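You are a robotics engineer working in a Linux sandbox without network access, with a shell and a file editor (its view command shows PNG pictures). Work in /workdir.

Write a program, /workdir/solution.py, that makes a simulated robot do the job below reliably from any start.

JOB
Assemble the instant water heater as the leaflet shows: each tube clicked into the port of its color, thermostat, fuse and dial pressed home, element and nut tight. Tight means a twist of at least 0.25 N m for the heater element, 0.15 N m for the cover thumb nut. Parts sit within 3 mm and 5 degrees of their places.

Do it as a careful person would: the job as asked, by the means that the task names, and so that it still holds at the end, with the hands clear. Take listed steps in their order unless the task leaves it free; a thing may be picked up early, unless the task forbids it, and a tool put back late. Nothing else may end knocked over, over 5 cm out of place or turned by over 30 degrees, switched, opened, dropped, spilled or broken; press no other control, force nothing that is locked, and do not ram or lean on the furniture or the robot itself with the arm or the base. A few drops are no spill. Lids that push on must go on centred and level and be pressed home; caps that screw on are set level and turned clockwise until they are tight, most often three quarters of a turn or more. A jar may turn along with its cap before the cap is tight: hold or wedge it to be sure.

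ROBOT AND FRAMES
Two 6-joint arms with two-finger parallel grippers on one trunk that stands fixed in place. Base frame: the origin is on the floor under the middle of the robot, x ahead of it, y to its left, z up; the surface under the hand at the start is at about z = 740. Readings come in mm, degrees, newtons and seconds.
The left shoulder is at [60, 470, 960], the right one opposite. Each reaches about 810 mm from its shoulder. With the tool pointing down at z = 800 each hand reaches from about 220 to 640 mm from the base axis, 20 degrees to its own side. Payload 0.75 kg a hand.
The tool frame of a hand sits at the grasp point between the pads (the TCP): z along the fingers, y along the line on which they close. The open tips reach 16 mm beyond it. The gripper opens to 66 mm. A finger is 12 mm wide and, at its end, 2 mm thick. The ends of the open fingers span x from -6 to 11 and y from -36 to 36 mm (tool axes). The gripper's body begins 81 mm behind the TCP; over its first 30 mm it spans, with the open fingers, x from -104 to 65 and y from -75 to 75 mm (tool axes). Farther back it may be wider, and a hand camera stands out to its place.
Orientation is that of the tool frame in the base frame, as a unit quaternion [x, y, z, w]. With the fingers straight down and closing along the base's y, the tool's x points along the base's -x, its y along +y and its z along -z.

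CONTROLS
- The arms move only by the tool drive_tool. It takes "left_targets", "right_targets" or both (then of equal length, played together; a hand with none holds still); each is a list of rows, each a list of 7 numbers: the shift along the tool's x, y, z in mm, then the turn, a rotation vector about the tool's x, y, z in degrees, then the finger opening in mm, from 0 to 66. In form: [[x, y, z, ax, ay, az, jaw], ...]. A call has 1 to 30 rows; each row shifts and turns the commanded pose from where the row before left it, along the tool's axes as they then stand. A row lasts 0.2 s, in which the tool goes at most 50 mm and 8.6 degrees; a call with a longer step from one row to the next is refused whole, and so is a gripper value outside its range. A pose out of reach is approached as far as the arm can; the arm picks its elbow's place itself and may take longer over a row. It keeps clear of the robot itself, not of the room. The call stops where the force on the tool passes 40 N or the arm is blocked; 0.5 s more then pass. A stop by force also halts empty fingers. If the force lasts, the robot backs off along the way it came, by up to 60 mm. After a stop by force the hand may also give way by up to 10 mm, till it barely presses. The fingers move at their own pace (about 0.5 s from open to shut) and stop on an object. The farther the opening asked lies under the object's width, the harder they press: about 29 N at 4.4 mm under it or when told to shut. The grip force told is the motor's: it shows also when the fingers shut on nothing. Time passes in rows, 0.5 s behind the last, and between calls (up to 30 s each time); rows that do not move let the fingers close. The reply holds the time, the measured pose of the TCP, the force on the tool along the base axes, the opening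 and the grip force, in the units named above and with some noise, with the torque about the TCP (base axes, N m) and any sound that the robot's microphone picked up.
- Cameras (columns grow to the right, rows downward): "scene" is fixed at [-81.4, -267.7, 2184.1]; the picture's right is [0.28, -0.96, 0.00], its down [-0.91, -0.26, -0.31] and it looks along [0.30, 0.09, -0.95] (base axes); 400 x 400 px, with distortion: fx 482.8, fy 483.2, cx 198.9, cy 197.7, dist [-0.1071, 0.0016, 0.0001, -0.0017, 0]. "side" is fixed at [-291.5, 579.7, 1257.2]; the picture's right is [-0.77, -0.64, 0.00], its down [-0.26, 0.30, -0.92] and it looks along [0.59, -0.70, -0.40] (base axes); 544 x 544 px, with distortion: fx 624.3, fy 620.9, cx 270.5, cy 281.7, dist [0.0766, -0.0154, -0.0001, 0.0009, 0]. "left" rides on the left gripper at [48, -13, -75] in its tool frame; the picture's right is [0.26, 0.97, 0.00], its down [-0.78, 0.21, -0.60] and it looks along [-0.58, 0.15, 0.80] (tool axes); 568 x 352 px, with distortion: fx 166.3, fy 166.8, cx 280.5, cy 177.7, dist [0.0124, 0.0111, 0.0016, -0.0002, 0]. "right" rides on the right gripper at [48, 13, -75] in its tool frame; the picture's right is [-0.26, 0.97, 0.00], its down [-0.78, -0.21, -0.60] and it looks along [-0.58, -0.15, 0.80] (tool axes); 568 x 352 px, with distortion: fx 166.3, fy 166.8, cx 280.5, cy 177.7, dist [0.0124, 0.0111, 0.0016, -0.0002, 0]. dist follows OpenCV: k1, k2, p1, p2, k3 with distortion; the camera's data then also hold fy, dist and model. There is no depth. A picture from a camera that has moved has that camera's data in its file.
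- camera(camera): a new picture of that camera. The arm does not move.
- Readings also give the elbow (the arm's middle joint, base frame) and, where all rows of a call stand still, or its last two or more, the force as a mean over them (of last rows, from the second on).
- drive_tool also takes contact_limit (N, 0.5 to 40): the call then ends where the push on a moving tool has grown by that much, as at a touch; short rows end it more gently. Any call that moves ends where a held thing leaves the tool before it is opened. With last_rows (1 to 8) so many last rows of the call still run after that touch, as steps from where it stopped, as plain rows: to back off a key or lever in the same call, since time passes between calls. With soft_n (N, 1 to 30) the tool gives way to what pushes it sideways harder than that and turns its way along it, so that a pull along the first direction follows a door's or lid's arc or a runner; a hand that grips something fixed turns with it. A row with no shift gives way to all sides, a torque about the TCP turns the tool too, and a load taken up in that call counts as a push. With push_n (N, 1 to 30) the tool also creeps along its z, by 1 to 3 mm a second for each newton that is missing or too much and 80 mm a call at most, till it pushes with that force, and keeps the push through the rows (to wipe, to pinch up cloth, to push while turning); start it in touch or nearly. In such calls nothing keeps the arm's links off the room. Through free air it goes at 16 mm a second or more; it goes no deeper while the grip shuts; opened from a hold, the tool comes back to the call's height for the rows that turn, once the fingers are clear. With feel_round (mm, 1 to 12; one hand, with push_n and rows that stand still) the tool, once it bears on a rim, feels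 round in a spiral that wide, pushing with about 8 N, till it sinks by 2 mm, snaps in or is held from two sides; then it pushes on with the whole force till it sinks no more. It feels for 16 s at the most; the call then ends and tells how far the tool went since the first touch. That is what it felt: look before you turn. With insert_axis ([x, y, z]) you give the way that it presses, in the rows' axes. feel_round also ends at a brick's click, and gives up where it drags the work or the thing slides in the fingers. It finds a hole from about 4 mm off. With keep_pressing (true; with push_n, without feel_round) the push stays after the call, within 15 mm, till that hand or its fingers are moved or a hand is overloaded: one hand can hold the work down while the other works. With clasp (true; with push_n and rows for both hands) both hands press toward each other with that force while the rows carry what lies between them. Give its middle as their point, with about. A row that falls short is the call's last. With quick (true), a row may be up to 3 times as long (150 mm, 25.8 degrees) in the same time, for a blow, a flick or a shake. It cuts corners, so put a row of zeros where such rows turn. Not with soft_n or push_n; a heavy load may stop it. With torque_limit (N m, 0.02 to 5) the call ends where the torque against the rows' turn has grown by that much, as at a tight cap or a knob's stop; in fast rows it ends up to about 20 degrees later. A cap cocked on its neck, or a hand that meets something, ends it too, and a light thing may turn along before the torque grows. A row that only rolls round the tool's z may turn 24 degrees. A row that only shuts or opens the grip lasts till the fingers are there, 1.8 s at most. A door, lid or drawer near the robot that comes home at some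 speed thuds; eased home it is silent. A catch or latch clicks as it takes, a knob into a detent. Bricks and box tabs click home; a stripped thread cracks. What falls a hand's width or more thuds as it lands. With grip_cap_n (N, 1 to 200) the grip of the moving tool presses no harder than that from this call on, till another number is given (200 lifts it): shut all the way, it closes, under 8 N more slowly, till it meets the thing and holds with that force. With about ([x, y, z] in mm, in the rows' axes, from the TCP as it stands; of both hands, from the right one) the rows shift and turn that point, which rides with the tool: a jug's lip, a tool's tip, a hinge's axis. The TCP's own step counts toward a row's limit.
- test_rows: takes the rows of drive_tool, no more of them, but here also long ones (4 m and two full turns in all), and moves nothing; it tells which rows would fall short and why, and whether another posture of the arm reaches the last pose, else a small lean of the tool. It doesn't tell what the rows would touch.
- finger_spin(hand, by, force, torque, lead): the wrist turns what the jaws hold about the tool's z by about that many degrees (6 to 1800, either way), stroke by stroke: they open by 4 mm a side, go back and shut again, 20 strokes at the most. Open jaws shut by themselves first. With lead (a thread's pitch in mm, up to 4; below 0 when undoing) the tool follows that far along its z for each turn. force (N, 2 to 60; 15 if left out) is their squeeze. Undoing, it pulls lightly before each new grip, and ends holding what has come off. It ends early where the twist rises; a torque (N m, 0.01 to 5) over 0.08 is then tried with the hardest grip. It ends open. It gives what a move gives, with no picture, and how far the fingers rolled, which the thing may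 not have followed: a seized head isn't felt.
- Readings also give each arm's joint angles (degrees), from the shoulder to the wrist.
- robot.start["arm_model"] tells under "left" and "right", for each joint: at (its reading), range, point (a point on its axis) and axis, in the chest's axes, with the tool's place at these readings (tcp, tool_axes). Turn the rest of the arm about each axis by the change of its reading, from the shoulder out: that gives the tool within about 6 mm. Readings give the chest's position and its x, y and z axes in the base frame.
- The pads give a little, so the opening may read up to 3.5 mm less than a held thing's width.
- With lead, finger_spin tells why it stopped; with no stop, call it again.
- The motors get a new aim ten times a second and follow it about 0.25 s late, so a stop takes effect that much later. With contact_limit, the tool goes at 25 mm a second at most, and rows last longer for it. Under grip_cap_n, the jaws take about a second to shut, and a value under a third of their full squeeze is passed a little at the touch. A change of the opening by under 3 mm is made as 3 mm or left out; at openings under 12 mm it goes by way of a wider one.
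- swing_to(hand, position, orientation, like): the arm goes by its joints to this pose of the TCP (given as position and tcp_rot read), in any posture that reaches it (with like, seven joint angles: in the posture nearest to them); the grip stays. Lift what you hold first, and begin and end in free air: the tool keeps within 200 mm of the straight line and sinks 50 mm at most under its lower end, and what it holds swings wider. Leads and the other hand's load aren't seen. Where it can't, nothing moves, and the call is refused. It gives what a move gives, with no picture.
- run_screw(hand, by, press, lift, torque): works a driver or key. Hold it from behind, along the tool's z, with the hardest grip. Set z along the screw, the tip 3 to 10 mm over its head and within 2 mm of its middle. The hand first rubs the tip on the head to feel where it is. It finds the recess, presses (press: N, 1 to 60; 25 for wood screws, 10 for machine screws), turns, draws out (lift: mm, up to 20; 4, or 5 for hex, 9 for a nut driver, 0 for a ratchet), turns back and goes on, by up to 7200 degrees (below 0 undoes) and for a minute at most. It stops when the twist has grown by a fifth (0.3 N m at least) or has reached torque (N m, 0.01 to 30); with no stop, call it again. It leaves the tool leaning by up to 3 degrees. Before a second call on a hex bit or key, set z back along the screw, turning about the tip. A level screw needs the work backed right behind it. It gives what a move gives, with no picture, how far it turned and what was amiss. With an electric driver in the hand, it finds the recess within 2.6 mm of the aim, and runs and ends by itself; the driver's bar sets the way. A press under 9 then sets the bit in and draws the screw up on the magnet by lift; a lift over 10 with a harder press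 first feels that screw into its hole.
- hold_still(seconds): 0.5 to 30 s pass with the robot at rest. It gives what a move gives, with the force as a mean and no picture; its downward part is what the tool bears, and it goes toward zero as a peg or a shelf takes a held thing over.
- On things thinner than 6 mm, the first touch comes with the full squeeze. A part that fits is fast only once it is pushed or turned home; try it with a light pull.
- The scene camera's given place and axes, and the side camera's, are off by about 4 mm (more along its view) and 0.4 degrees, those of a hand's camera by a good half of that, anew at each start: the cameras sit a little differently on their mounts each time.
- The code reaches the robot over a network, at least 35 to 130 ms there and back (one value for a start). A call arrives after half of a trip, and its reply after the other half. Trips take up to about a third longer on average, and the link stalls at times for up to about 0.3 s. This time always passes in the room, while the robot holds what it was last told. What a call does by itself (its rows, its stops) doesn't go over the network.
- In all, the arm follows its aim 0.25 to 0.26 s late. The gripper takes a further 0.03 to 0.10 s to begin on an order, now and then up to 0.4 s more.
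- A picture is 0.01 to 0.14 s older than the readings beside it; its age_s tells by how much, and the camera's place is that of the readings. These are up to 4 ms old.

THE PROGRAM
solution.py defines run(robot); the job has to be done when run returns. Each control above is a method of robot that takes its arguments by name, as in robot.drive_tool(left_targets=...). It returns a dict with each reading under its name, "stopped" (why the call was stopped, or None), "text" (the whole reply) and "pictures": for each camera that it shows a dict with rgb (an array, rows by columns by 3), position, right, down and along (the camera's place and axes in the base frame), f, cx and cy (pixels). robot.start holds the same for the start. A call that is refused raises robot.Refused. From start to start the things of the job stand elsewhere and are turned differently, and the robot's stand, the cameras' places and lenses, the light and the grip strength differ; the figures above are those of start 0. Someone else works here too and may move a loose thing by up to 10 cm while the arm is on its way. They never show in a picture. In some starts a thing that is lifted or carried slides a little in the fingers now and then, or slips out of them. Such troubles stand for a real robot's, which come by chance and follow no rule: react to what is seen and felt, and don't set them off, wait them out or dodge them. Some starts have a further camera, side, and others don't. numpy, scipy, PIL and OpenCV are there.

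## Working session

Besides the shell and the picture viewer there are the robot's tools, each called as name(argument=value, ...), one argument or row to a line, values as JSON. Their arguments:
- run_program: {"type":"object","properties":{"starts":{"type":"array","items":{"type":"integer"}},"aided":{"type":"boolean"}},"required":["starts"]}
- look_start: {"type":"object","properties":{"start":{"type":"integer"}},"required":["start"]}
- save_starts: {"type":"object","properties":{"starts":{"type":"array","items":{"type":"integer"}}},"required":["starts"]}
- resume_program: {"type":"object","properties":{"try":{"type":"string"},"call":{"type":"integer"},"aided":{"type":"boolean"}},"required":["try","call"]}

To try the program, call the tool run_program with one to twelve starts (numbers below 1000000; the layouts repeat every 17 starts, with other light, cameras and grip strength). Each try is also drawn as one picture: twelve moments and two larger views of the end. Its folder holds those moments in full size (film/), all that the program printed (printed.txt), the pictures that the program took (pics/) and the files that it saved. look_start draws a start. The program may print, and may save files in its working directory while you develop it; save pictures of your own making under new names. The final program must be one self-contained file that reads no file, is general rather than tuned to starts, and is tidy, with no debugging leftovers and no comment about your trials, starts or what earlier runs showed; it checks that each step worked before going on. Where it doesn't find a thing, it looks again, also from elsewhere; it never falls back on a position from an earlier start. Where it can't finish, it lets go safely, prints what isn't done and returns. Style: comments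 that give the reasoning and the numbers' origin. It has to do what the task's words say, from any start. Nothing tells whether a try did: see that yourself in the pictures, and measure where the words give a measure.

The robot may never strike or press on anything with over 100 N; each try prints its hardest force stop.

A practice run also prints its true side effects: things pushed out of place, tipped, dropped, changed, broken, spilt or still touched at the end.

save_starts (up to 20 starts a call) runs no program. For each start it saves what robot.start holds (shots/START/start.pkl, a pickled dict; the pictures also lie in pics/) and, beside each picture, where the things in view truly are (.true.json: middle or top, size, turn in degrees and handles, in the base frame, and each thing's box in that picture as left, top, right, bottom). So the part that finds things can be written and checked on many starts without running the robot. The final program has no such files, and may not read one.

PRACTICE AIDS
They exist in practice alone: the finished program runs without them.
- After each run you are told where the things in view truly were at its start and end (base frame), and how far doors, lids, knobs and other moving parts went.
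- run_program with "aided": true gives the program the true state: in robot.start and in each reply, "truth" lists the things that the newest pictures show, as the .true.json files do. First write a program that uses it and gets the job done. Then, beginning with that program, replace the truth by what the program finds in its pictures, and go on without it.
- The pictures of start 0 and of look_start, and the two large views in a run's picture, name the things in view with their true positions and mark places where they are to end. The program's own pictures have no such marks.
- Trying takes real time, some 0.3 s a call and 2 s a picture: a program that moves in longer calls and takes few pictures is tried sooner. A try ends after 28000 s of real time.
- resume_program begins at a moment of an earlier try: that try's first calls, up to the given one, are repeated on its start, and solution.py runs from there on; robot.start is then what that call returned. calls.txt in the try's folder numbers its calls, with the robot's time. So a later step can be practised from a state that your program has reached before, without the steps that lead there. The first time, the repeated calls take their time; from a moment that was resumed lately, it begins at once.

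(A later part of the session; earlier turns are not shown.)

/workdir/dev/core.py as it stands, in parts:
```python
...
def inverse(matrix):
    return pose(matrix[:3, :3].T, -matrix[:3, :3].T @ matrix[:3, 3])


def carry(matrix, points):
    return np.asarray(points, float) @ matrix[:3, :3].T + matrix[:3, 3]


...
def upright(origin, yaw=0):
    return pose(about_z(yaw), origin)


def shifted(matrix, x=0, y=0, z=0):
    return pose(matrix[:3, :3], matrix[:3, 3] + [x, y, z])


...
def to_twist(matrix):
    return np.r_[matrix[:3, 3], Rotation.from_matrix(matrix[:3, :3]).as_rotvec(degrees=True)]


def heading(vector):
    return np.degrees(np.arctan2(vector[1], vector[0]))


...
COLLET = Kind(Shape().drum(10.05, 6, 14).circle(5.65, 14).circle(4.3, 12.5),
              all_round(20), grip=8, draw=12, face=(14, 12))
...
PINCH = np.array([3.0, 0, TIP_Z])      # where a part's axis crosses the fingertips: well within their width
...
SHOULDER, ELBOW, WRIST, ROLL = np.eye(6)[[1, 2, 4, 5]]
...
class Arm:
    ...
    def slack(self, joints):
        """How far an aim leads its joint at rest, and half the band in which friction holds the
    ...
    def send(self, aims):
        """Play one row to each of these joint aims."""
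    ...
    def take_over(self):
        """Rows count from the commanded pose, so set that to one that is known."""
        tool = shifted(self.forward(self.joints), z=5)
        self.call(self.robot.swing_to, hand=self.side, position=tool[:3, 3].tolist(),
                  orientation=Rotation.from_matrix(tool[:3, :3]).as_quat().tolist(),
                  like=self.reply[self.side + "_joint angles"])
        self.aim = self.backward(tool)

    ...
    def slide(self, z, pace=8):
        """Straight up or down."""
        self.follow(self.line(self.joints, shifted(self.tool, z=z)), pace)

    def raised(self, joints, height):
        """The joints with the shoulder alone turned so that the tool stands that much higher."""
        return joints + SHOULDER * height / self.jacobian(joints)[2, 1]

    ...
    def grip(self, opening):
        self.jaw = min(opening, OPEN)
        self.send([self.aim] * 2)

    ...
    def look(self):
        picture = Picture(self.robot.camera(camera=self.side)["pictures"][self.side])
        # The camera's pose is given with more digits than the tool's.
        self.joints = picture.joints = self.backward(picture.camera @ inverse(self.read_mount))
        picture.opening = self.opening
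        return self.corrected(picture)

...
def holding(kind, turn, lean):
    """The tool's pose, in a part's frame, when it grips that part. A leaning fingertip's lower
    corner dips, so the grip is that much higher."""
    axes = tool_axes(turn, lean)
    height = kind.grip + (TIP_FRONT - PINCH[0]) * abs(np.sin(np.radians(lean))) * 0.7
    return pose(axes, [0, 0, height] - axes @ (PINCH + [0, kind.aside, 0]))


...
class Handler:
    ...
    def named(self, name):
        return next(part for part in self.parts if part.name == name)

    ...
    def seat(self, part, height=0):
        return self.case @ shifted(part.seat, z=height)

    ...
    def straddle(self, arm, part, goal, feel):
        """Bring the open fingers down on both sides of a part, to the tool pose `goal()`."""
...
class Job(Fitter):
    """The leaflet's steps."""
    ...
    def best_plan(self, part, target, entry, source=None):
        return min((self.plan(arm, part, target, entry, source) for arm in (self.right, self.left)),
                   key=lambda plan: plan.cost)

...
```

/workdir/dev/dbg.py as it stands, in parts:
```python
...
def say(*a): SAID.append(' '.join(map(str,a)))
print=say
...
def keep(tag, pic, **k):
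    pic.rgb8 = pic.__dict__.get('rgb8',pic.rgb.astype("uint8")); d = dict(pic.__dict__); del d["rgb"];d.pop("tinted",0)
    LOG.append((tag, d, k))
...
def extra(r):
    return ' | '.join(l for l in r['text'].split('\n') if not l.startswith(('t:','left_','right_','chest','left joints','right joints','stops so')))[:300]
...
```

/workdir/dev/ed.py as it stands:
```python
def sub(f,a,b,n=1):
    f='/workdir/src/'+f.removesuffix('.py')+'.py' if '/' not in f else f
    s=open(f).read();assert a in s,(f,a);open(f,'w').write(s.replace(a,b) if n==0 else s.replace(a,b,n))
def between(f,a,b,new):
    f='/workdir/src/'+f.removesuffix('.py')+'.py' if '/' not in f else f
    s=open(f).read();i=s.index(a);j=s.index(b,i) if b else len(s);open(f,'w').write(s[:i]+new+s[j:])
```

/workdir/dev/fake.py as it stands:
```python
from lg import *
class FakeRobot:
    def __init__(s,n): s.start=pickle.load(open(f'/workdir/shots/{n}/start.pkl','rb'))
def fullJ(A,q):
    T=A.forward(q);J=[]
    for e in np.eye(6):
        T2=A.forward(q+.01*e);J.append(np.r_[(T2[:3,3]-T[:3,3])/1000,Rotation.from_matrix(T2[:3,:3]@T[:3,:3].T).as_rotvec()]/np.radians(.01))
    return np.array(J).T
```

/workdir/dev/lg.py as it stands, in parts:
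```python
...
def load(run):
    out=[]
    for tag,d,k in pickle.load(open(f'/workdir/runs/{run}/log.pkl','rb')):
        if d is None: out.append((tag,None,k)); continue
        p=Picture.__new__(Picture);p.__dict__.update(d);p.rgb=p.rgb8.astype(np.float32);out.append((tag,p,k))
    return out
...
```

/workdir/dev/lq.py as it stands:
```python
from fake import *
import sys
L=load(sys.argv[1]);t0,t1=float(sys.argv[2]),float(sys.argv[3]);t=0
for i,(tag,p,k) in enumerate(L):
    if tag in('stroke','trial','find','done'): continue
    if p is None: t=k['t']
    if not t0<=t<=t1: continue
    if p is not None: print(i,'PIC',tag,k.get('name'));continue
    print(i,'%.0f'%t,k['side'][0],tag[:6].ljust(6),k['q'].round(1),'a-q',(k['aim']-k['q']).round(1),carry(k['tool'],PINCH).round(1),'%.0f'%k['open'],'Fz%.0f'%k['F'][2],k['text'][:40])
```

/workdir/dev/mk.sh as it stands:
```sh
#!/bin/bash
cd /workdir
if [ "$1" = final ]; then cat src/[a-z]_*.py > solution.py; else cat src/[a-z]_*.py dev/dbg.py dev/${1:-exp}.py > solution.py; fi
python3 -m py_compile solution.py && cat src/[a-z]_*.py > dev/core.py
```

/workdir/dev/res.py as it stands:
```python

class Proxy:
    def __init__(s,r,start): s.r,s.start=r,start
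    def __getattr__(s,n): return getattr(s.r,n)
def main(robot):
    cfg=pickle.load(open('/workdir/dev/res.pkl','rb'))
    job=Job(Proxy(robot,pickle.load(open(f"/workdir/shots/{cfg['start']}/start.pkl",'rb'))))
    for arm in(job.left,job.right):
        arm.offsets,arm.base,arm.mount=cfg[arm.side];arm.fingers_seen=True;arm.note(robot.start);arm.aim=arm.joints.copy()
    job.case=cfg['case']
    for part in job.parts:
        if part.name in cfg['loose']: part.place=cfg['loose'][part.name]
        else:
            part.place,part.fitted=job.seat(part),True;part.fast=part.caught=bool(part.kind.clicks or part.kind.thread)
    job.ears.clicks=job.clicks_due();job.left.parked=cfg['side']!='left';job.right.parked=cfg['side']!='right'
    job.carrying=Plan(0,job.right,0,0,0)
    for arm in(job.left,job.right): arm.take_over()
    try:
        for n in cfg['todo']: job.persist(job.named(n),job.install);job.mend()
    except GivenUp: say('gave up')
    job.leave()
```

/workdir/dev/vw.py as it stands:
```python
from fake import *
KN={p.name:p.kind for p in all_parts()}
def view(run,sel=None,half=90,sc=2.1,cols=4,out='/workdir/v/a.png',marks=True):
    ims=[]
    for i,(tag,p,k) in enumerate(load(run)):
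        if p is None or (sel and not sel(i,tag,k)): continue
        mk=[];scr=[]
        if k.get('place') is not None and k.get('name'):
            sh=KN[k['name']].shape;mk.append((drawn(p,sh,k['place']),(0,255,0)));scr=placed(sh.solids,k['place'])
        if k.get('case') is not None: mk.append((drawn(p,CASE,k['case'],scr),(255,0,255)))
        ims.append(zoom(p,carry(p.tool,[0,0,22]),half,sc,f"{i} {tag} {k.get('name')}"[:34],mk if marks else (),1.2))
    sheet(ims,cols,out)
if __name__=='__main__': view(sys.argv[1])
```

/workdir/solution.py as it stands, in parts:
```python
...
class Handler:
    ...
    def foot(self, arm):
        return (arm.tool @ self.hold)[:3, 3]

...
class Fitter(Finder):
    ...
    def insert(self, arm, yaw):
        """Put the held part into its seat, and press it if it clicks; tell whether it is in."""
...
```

```bash
cd /workdir; d=$(ls -d runs/* | tail -1); echo $d; cut -c1-200 $d/say.txt; cd dev; python3 - <<EOF
from vw import *
view('$(basename $d)',None,half=85,sc=2,cols=4,marks=False)
EOF
```

```text
runs/037_start54
   ! 2277 taken
   ! 2277 taken
open [ 502.5 -104.3  898.1] 37.6 0.1 [-16.5, -11.4, -2.9] 
   ! 2305 stopped in row 1 (right hand): the force on the tool passed its limit at 40 N (the readings are from after the stop); the commanded pose is now the measured one
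cap2 [ 509.  -109.   894.6] 20.3 2.1 [-1.8, -1.5, 2.1] stopped in row 1 (right hand): the force on the to
   ! 2306 stopped in row 1 (right hand): the force on the tool passed its limit at 40 N (the readings are from after the stop); the commanded pose is now the measured one
stopped [502.8 -99.3 896.9] 19.6 0.0 [6.5, 4.9, 1.5] stopped in row 1 (right hand): the force on the to
gave up
```

```bash
cd /workdir; sed -n 808,830p runs/027_start24/calls.txt | tr '\n' ';'; echo; cd dev; python3 lq.py 027_start24 1385 1465 | cut -c1-160; ls ../runs/030_start24/pics | tail -3
```

```text
808 1406.9 s drive_tool;809 1406.9 s camera;810 1408.9 s drive_tool;811 1409.0 s camera;812 1410.6 s drive_tool;813 1412.0 s drive_tool;814 1413.2 s drive_tool;815 1413.2 s camera;816 1414.8 s drive_tool;817 1416.2 s drive_tool;818 1417.5 s drive_tool;819 1418.9 s drive_tool;820 1420.3 s drive_tool;821 1424.3 s drive_tool;822 1425.7 s drive_tool;823 1426.8 s drive_tool;824 1429.0 s drive_tool;825 1429.8 s swing_to;826 1429.9 s camera;827 1431.9 s drive_tool;828 1435.5 s drive_tool;829 1439.0 s drive_tool;830 1439.0 s camera;
799 1386 r dip    [85.6 34.6 71.7 -8.4 71.1 80.1] a-q [-0.  -0.5 -0.7 -0.2 -0.  -0. ] [117.7  40.7 875.1] 48 Fz1 
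800 1387 r dip    [85.6 34.8 71.7 -8.4 70.8 80. ] a-q [-0.1 -0.3 -0.7 -0.3  0.3  0.1] [117.6  41.6 873.3] 48 Fz3 
801 1389 r dip    [85.6 35.2 71.6 -8.4 70.9 80.1] a-q [-0.1 -0.3 -0.6 -0.2  0.2  0. ] [117.7  40.8 870.1] 48 Fz2 
802 1390 r dip    [85.6 35.4 71.5 -8.5 70.9 80.1] a-q [-0.1 -0.1 -0.5 -0.2  0.1 -0. ] [117.7  40.9 869.2] 48 Fz6 
803 1391 r dip    [85.6 35.4 71.5 -8.3 70.9 80. ] a-q [-0.   0.3 -0.6 -0.3  0.1  0.1] [117.6  40.8 869.1] 48 Fz7 
804 1392 r dip    [85.6 34.8 71.5 -8.5 71.1 80.2] a-q [-0.1 -2.1 -0.5 -0.1 -0.  -0.1] [117.8  41.4 874.4] 48 Fz-3 
805 PIC standing cover
806 1394 r nudge  [85.6 34.6 71.4 -8.6 71.5 79.8] a-q [-0.  -1.9 -0.4 -0.2 -0.3  0.3] [118.5  40.4 876.4] 48 Fz-2 
807 1396 r dip    [85.6 34.6 71.4 -8.6 71.2 79.8] a-q [-0.  -0.4 -0.5 -0.3  0.   0.3] [118.6  41.2 876.1] 48 Fz3 
808 1397 r dip    [85.6 34.9 71.7 -8.7 70.9 79.9] a-q [-0.1 -0.2 -0.7 -0.2  0.3  0.2] [118.5  40.7 872.4] 48 Fz3 
809 1398 r grip   [85.6 35.  71.6 -8.5 71.  79.8] a-q [-0.  -0.3 -0.6 -0.3  0.2  0.3] [118.4  40.4 871.9] 29 Fz2 
810 1400 r follow [85.6 34.5 70.6 -8.1 72.8 79.6] a-q [-0.  -1.3 -0.7 -0.4 -0.1  0.1] [117.1  39.8 881.1] 29 Fz-1 
811 1402 r follow [85.6 19.8 70.7 -8.  72.9 79.6] a-q [-0.1 -1.3 -0.9 -0.1 -0.1 -0.1] [ 116.4   42.3 1013.8] 29 Fz-2 
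812 1407 r follow [ 46.9  39.2  39.7   0.1  88.9 -24.6] a-q [ 0.1 -1.5 -0.9  0.  -0.1 -0. ] [ 442.7  -48.8 1001.7] 29 Fz3 
813 PIC held cover
814 1409 r follow [ 46.9  43.4  40.   -0.2  89.  -24.6] a-q [ 0.1 -1.1 -1.2  0.1 -0.1 -0. ] [443.4 -49.4 958.2] 29 Fz-6 
815 PIC held cover
816 1411 r nudge  [ 46.9  43.3  40.1   0.3  88.4 -24.9] a-q [ 0.2 -1.  -1.3  0.   0.2  0.2] [443.9 -46.8 959.1] 29 Fz-3 
817 1412 r dip    [ 46.9  43.9  40.1   0.3  88.1 -24.9] a-q [ 0.2 -0.6 -1.3 -0.   0.5  0.2] [444.4 -45.8 952.9] 29 Fz1 
818 1413 r dip    [ 46.9  44.   40.6   0.4  87.7 -24.9] a-q [ 0.2 -0.2 -1.8 -0.1  0.9  0.2] [444.4 -45.6 949.7] 29 Fz3 
819 PIC held cover
820 1415 r nudge  [ 46.9  44.8  39.9   0.3  88.7 -24.8] a-q [ 0.1 -1.1 -1.1 -0.1  0.2  0.3] [443.2 -46.9 944.8] 29 Fz2 
821 1416 r dip    [ 46.9  45.4  40.    0.4  88.9 -24.9] a-q [ 0.2 -0.9 -1.2 -0.1  0.1  0.3] [442.4 -47.9 938. ] 29 Fz-5 
822 1418 r dip    [ 46.9  45.9  40.1   0.2  88.5 -24.8] a-q [ 0.2 -0.6 -1.3  0.1  0.4  0.2] [443.3 -47.6 933.3] 29 Fz-1 
823 1419 r dip    [ 47.   46.7  39.8   0.2  88.6 -24.9] a-q [ 0.1 -0.7 -1.   0.1  0.4  0.3] [442.9 -46.9 926.9] 29 Fz-2 
824 1420 r dip    [ 47.   47.2  39.7   0.2  88.6 -24.9] a-q [ 0.1 -0.5 -0.9  0.1  0.3  0.3] [442.9 -46.9 921.9] 29 Fz0 
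825 1424 r circle [ 47.   47.9  39.2   0.2  89.  -24.9] a-q [ 0.1 -1.2 -0.4  0.1 -0.1  0.3] [442.7 -47.1 917.7] 29 Fz-4 
827 1426 r ease   [ 47.   47.9  39.2   0.2  89.  -24.8] a-q [-0.  -1.4 -0.8  0.   0.1 -0. ] [442.7 -47.  917.5] 29 Fz-4 
828 1427 r grip   [ 47.   48.   39.1   0.2  89.2 -24.9] a-q [-0.  -1.4 -0.7 -0.  -0.1 -0. ] [442.5 -47.3 917.6] 41 Fz-2 
829 1429 r follow [ 47.   49.1  32.7   0.2  94.5 -24.7] a-q [-0.  -1.7  0.5 -0.  -0.9  0.1] [442.2 -47.3 939.7] 41 Fz-6 
830 PIC seated cover
832 1432 r follow [ 47.   47.4  31.4   0.2  95.8 -24.7] a-q [-0.  -0.9 -1.   0.   0.4 -0.1] [441.6 -48.2 963.1] 43 Fz4 
833 1436 r follow [ 27.4  -7.8 118.    5.5  38.3 -38.5] a-q [-0.2 -0.9 -0.3  0.4 -0.1 -0.4] [ 414.8 -266.6  977.2] 43 Fz1 
834 1439 r follow [ 27.4  12.1 134.6   5.5  22.3 -38.6] a-q [-0.2 -0.8 -0.4  0.4 -0.3 -0.3] [ 341.9 -312.2  777.9] 43 Fz0 
835 PIC standing thumb nut
836 1442 r dip    [ 27.3  17.3 134.6   6.1  22.1 -39.4] a-q [-0.  -0.3 -0.4 -0.2 -0.1  0.5] [ 326.7 -319.9  749.9] 43 Fz3 
837 1444 r dip    [ 27.3  17.9 134.6   5.9  22.3 -39.1] a-q [-0.1 -0.2 -0.4 -0.  -0.3  0.1] [ 324.2 -321.3  746.5] 43 Fz4 
838 1445 r dip    [ 27.3  18.3 134.5   6.   22.1 -39.3] a-q [-0.   0.1 -0.2 -0.1 -0.1  0.4] [ 325.  -321.2  745.1] 44 Fz8 
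839 1446 r dip    [ 27.1  18.3 134.4   6.3  22.1 -39.3] a-q [ 0.1  0.6 -0.1 -0.4 -0.1  0.3] [ 325.5 -321.2  744.9] 43 Fz18 
840 1447 r dip    [ 27.3  16.9 134.4   5.3  22.  -38.7] a-q [-0.1 -1.4 -0.2  0.6  0.  -0.3] [ 330.4 -319.   752.4] 43 Fz-5 
841 PIC standing thumb nut
842 1449 r nudge  [ 27.3  16.8 134.3   6.7  22.3 -39.5] a-q [-0.1 -1.3 -0.1  0.1  0.1  0. ] [ 329.8 -316.9  753.5] 43 Fz-5 
843 1450 r dip    [ 27.3  17.4 134.3   6.9  22.5 -39.7] a-q [-0.  -0.2 -0.1 -0.1 -0.1  0.2] [ 327.1 -318.3  749.9] 43 Fz3 
844 1451 r dip    [ 27.2  17.8 134.3   7.   22.8 -39.8] a-q [ 0.  -0.4 -0.1 -0.2 -0.4  0.3] [ 324.8 -319.4  747.8] 43 Fz3 
845 1453 r dip    [ 27.3  17.7 134.4   6.8  22.5 -39.6] a-q [-0.  -1.5 -0.1  0.  -0.2  0.2] [ 325.5 -319.2  748.1] 43 Fz-5 
846 1454 r grip   [ 27.3  17.5 134.4   6.9  22.4 -39.7] a-q [-0.  -1.2 -0.1 -0.1 -0.1  0.3] [ 326.5 -318.7  749.3] 23 Fz-1 
847 1456 r follow [ 27.3  15.9 134.1   5.8  25.  -38.8] a-q [ 0.  -1.  -0.2  0.3 -0.5 -0.2] [ 325.2 -319.7  758.1] 23 Fz-2 
848 1459 r follow [ 27.3  -7.9 117.8   5.7  41.5 -38.9] a-q [-0.  -0.8 -0.7  0.1 -0.3  0.1] [ 406.  -269.9  973.8] 23 Fz-5 
849 1463 r follow [47.3 43.  39.2 -0.9 88.8 -9.4] a-q [ 0.  -1.8  0.8  0.  -1.1  0.1] [444.3 -45.8 966.7] 23 Fz-4 
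850 PIC held thumb nut
851 1464 r follow [47.2 42.6 41.1 -0.8 87.8 -9.3] a-q [-0.  -1.4 -0.4 -0.1 -0.4 -0. ] [442.9 -47.6 960.2] 23 Fz-2 
852 PIC held thumb nut
887_scene.json
887_scene.png
```

```bash
cd /workdir; cp dev/res.py dev/res2.py; cat >> dev/res2.py <<'EOF'

def trial(job):
    arm=job.right;part=job.named('collet for the white port');part.fitted=False
    plan=job.best_plan(part,job.seat(part),22)
    def goal(): return shifted(upright(part.place[:3,3],heading(job.case[:3,0])),z=2)@holding(COLLET,plan.turn,plan.lean)
    arm.jaw=38;job.straddle(arm,part,goal,True)
    def rep(tag): say(tag,arm.reply['t'],carry(arm.tool,PINCH).round(1),arm.opening,arm.reply['right_gripper_force'],arm.reply['right_force'],extra(arm.reply)[:50])
    rep('open')
    try: arm.grip(0)
    except Stopped: pass
    rep('shut');arm.jaw=0
    for k in range(5):
        try: arm.send([arm.raised(arm.joints,12)+arm.slack(arm.joints)[0]-SHOULDER*.8]*2);rep('up');break
        except Stopped: rep('stopped')
    keep('x',arm.look(),name=part.name)
    try:
        arm.take_over();arm.slide(25);rep('high');keep('x',arm.look(),name=part.name)
    except Trouble as e: rep('stopped')
    raise GivenUp
Job.persist=lambda self,part,step: trial(self)
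Job.leave=lambda self:None
EOF
dev/mk.sh res2
```

```text
(no output)
```

resume_program(
  try="034_start54",
  call=1352,
)

```text
start 54: the program ran to its end; ended at 2312 s after 24 calls; force stops 0; side effects: none; picture: runs/038_start54/film.png
truly, at the start (base frame, mm): instant heater case middle [459.0, -69.0, 839.0], turned -121.0 degrees; heater gasket middle [321.0, 271.0, 748.0], turned -93.0 degrees; port collet middle [404.0, -272.0, 751.0], turned -90.0 degrees; port collet middle [404.0, -342.0, 751.0], turned -90.0 degrees; port collet middle [404.0, -412.0, 751.0], turned -90.0 degrees; wiring cover middle [506.0, 190.0, 768.0], turned -93.0 degrees; heater element middle [318.0, 131.0, 790.0], turned -93.0 degrees; thermostat middle [322.0, 201.0, 766.0], turned -93.0 degrees; thermal fuse middle [396.0, 267.0, 752.0], turned -93.0 degrees; cover thumb nut middle [324.0, -292.0, 750.0], turned -90.0 degrees; thermostat dial middle [324.0, -392.0, 751.0], turned -90.0 degrees; blue inlet tube middle [504.0, -271.0, 794.0], turned -90.0 degrees; white vent tube middle [504.0, -341.0, 794.0], turned -90.0 degrees; red outlet tube middle [504.0, -411.0, 794.0], turned -90.0 degrees; tube tray middle [424.0, -342.0, 757.0], turned -90.0 degrees; heater tray middle [422.0, 195.0, 778.0], turned -93.0 degrees
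truly, at the end (base frame, mm): instant heater case middle [457.0, -68.0, 839.0], turned -120.0 degrees; port collet middle [501.0, -99.0, 892.0], turned -39.0 degrees; port collet middle [472.0, -140.0, 892.0], turned -121.0 degrees; port collet middle [526.0, -44.0, 892.0], turned 62.0 degrees; wiring cover middle [440.0, -59.0, 903.0], turned -120.0 degrees; cover thumb nut middle [437.0, -63.0, 934.0], turned -104.0 degrees; thermostat dial middle [427.0, -111.0, 922.0], turned -63.0 degrees; blue inlet tube middle [526.0, -44.0, 929.0], turned -59.0 degrees; white vent tube middle [504.0, -341.0, 794.0], turned -90.0 degrees; red outlet tube middle [504.0, -411.0, 794.0], turned -90.0 degrees; heater tray middle [421.0, 194.0, 778.0], turned -93.0 degrees; tube tray middle [424.0, -341.0, 757.0], turned -90.0 degrees; instant water heater leaflet middle [796.0, -302.0, 873.0], turned -94.0 degrees; blue work t-shirt middle [827.0, 48.0, 780.0], its own corners (two of the hem, then the upper outer ends) [[710.0, 58.0, 742.0], [838.0, 67.0, 742.0], [726.0, -56.0, 742.0], [754.0, 119.0, 741.0]], the middle of its top edge [961.0, 24.0, 745.0], 13% lying open
```

```bash
cd /workdir; d=$(ls -d runs/* | tail -1); echo $d; grep -v '^   !' $d/say.txt | cut -c1-200
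```

```text
runs/038_start54
open 2306.6 [ 503.6 -103.6  897.3] 37.6 0.1 [-4.8, -3.3, -4.9] 
shut 2307.8 [ 507.  -106.4  904.6] 0.0 26.2 [-11.9, -7.0, -3.2] 
up 2308.8 [ 508.1 -106.1  917.4] 0.0 25.9 [11.8, 6.3, -1.0] 
high 2312.1 [ 506.4 -108.1  939.6] 0.0 26.1 [0.9, 0.0, -1.0] 
gave up
```

```bash
cd /workdir/dev; python3 - <<'EOF'
from vw import *
L=load('034_start54');t=0;idx=[]
for i,(tag,p,k) in enumerate(L):
    if p is None:
        t=k['t']
        if tag=='trial' and t<420: print(i,round(t),k['a'].round(1),k['b'].round(1),k['ok'],k['lean'])
    elif 150<=t<=410 and tag!='over':
        idx.append(i)
        if tag.startswith('held'): print('   ',i,tag,(inverse(p.tool)@k['place'])[:3,3].round(1),to_twist(inverse(p.tool)@k['place'])[3:].round(0), np.degrees(np.arccos(k['place'][2,2])).round(1))
print(len(idx))
sel=idx[:4]+idx[4:-4:2]+idx[-4:]
view('034_start54',lambda i,tag,k:i in sel[:24],half=80,sc=1.4,cols=6)
EOF
```

```text
    50 held [ 2.8 16.7 20.8] [150. -86. -16.] 8.2
    52 held [ 3.4 16.2 19.8] [149. -85. -17.] 0.7
    56 held [ 3.7 16.  19.1] [149. -85. -17.] 0.7
65 188 [0.4 1.5 7.8] [0.9 0.5 1.9] True 15
    69 held [ 3.7 15.9 18.2] [149. -85. -16.] 0.9
    75 held [ 3.8 15.8 17.9] [149. -85. -16.] 0.8
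78 203 [-0.2  0.7  7.3] [ 1.2 -0.4  2.6] False 15
    81 held [ 3.8 15.8 17.8] [149. -85. -16.] 0.5
    84 held [ 3.9 15.8 17.8] [148. -85. -17.] 0.8
91 220 [-0.   1.3  5.7] [0.8 0.6 3.3] False 15
    94 held [ 3.8 15.7 17.5] [148. -85. -16.] 0.6
    99 held [ 3.8 15.7 17.4] [148. -85. -15.] 0.8
105 240 [ 0.9 -1.7  5.8] [ 1.3 -1.   3.3] False 15
    108 held [ 3.7 15.8 18.1] [149. -85. -16.] 0.8
    110 held [ 3.7 15.8 18.1] [149. -86. -16.] 1.1
120 260 [-1.1  0.9  8. ] [-0.7  0.9  2. ] False 15
    123 held [ 3.6 15.9 17.2] [148. -84. -16.] 1.5
    127 held [ 3.6 15.9 17.1] [148. -84. -15.] 1.6
138 284 [1.3 2.1 3.7] [1.7 2.4 3.5] False 15
    141 held [ 3.7 15.9 17.4] [149. -84. -14.] 1.3
    145 held [ 3.5 15.9 16.7] [148. -84. -14.] 0.8
153 304 [-0.7  0.1  4.3] [0.1 1.  2.8] False 15
    158 held [ 2.9 16.3 17.4] [148. -83. -14.] 6.7
    160 held [ 3.3 16.2 17.1] [148. -83. -14.] 0.9
    165 held [ 3.4 16.2 16.9] [147. -83. -14.] 1.1
170 330 [ 0.4 -0.1  6.2] [ 0.5 -0.8  2.8] False 15
    173 held [ 3.5 16.1 16.7] [147. -82. -15.] 0.7
    177 held [ 3.4 16.1 16.6] [147. -82. -14.] 0.3
184 349 [1.4 0.6 7.2] [1.7 1.4 3.3] False 15
    187 held [ 3.3 16.2 17.1] [148. -83. -11.] 2.5
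    191 held [ 2.8 16.4 17.7] [149. -83. -10.] 33.5
    193 held [ 2.8 16.5 17.8] [149. -84. -11.] 3.2
    198 held [ 2.9 16.4 17.8] [149. -84. -11.] 2.4
26
```

View /workdir/v/a.png

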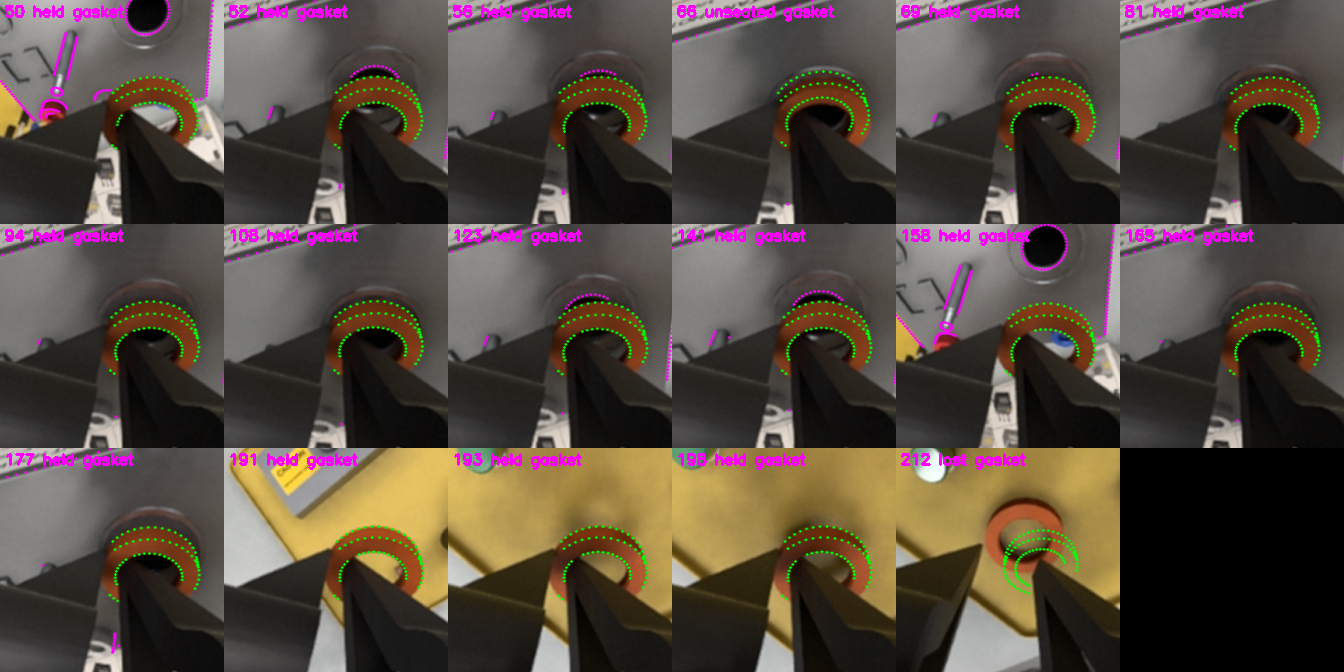

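```bash
cd /workdir; cat > /tmp/e5.py <<'EOF'
import sys; sys.path.insert(0,'/workdir/dev')
from ed import *
between('b_parts','# A thread is tight at','Thread = collections','''# A thread is tight at `twist` (N m), which does not come before a turn of `angle`: the element runs down in
# three turns and the nut in six, less 40 degrees to spare. The fingertips turn it `grip` over the part's foot.
''')
EOF
python3 /tmp/e5.py; dev/mk.sh final; python3 dev/lint.py solution.py; cp -r src old/src_039; cp solution.py old/solution_039.py; grep -n "open(\|pickle\|truth\|print(" solution.py; grep -n -i "start [0-9]\|trial\|earlier run\|debug" solution.py; wc -l solution.py
```

```text
unused [] []
long []
1820:                print(f"Trouble: {trouble}.")
1869:                print(f"Trouble: {trouble}.")
1877:        print("Not done:", ", ".join(part.name for part in job.parts if part not in job.done))
468:        def misses(trial):
469:            moved = before @ from_twist(trial) @ after
1878 solution.py
```

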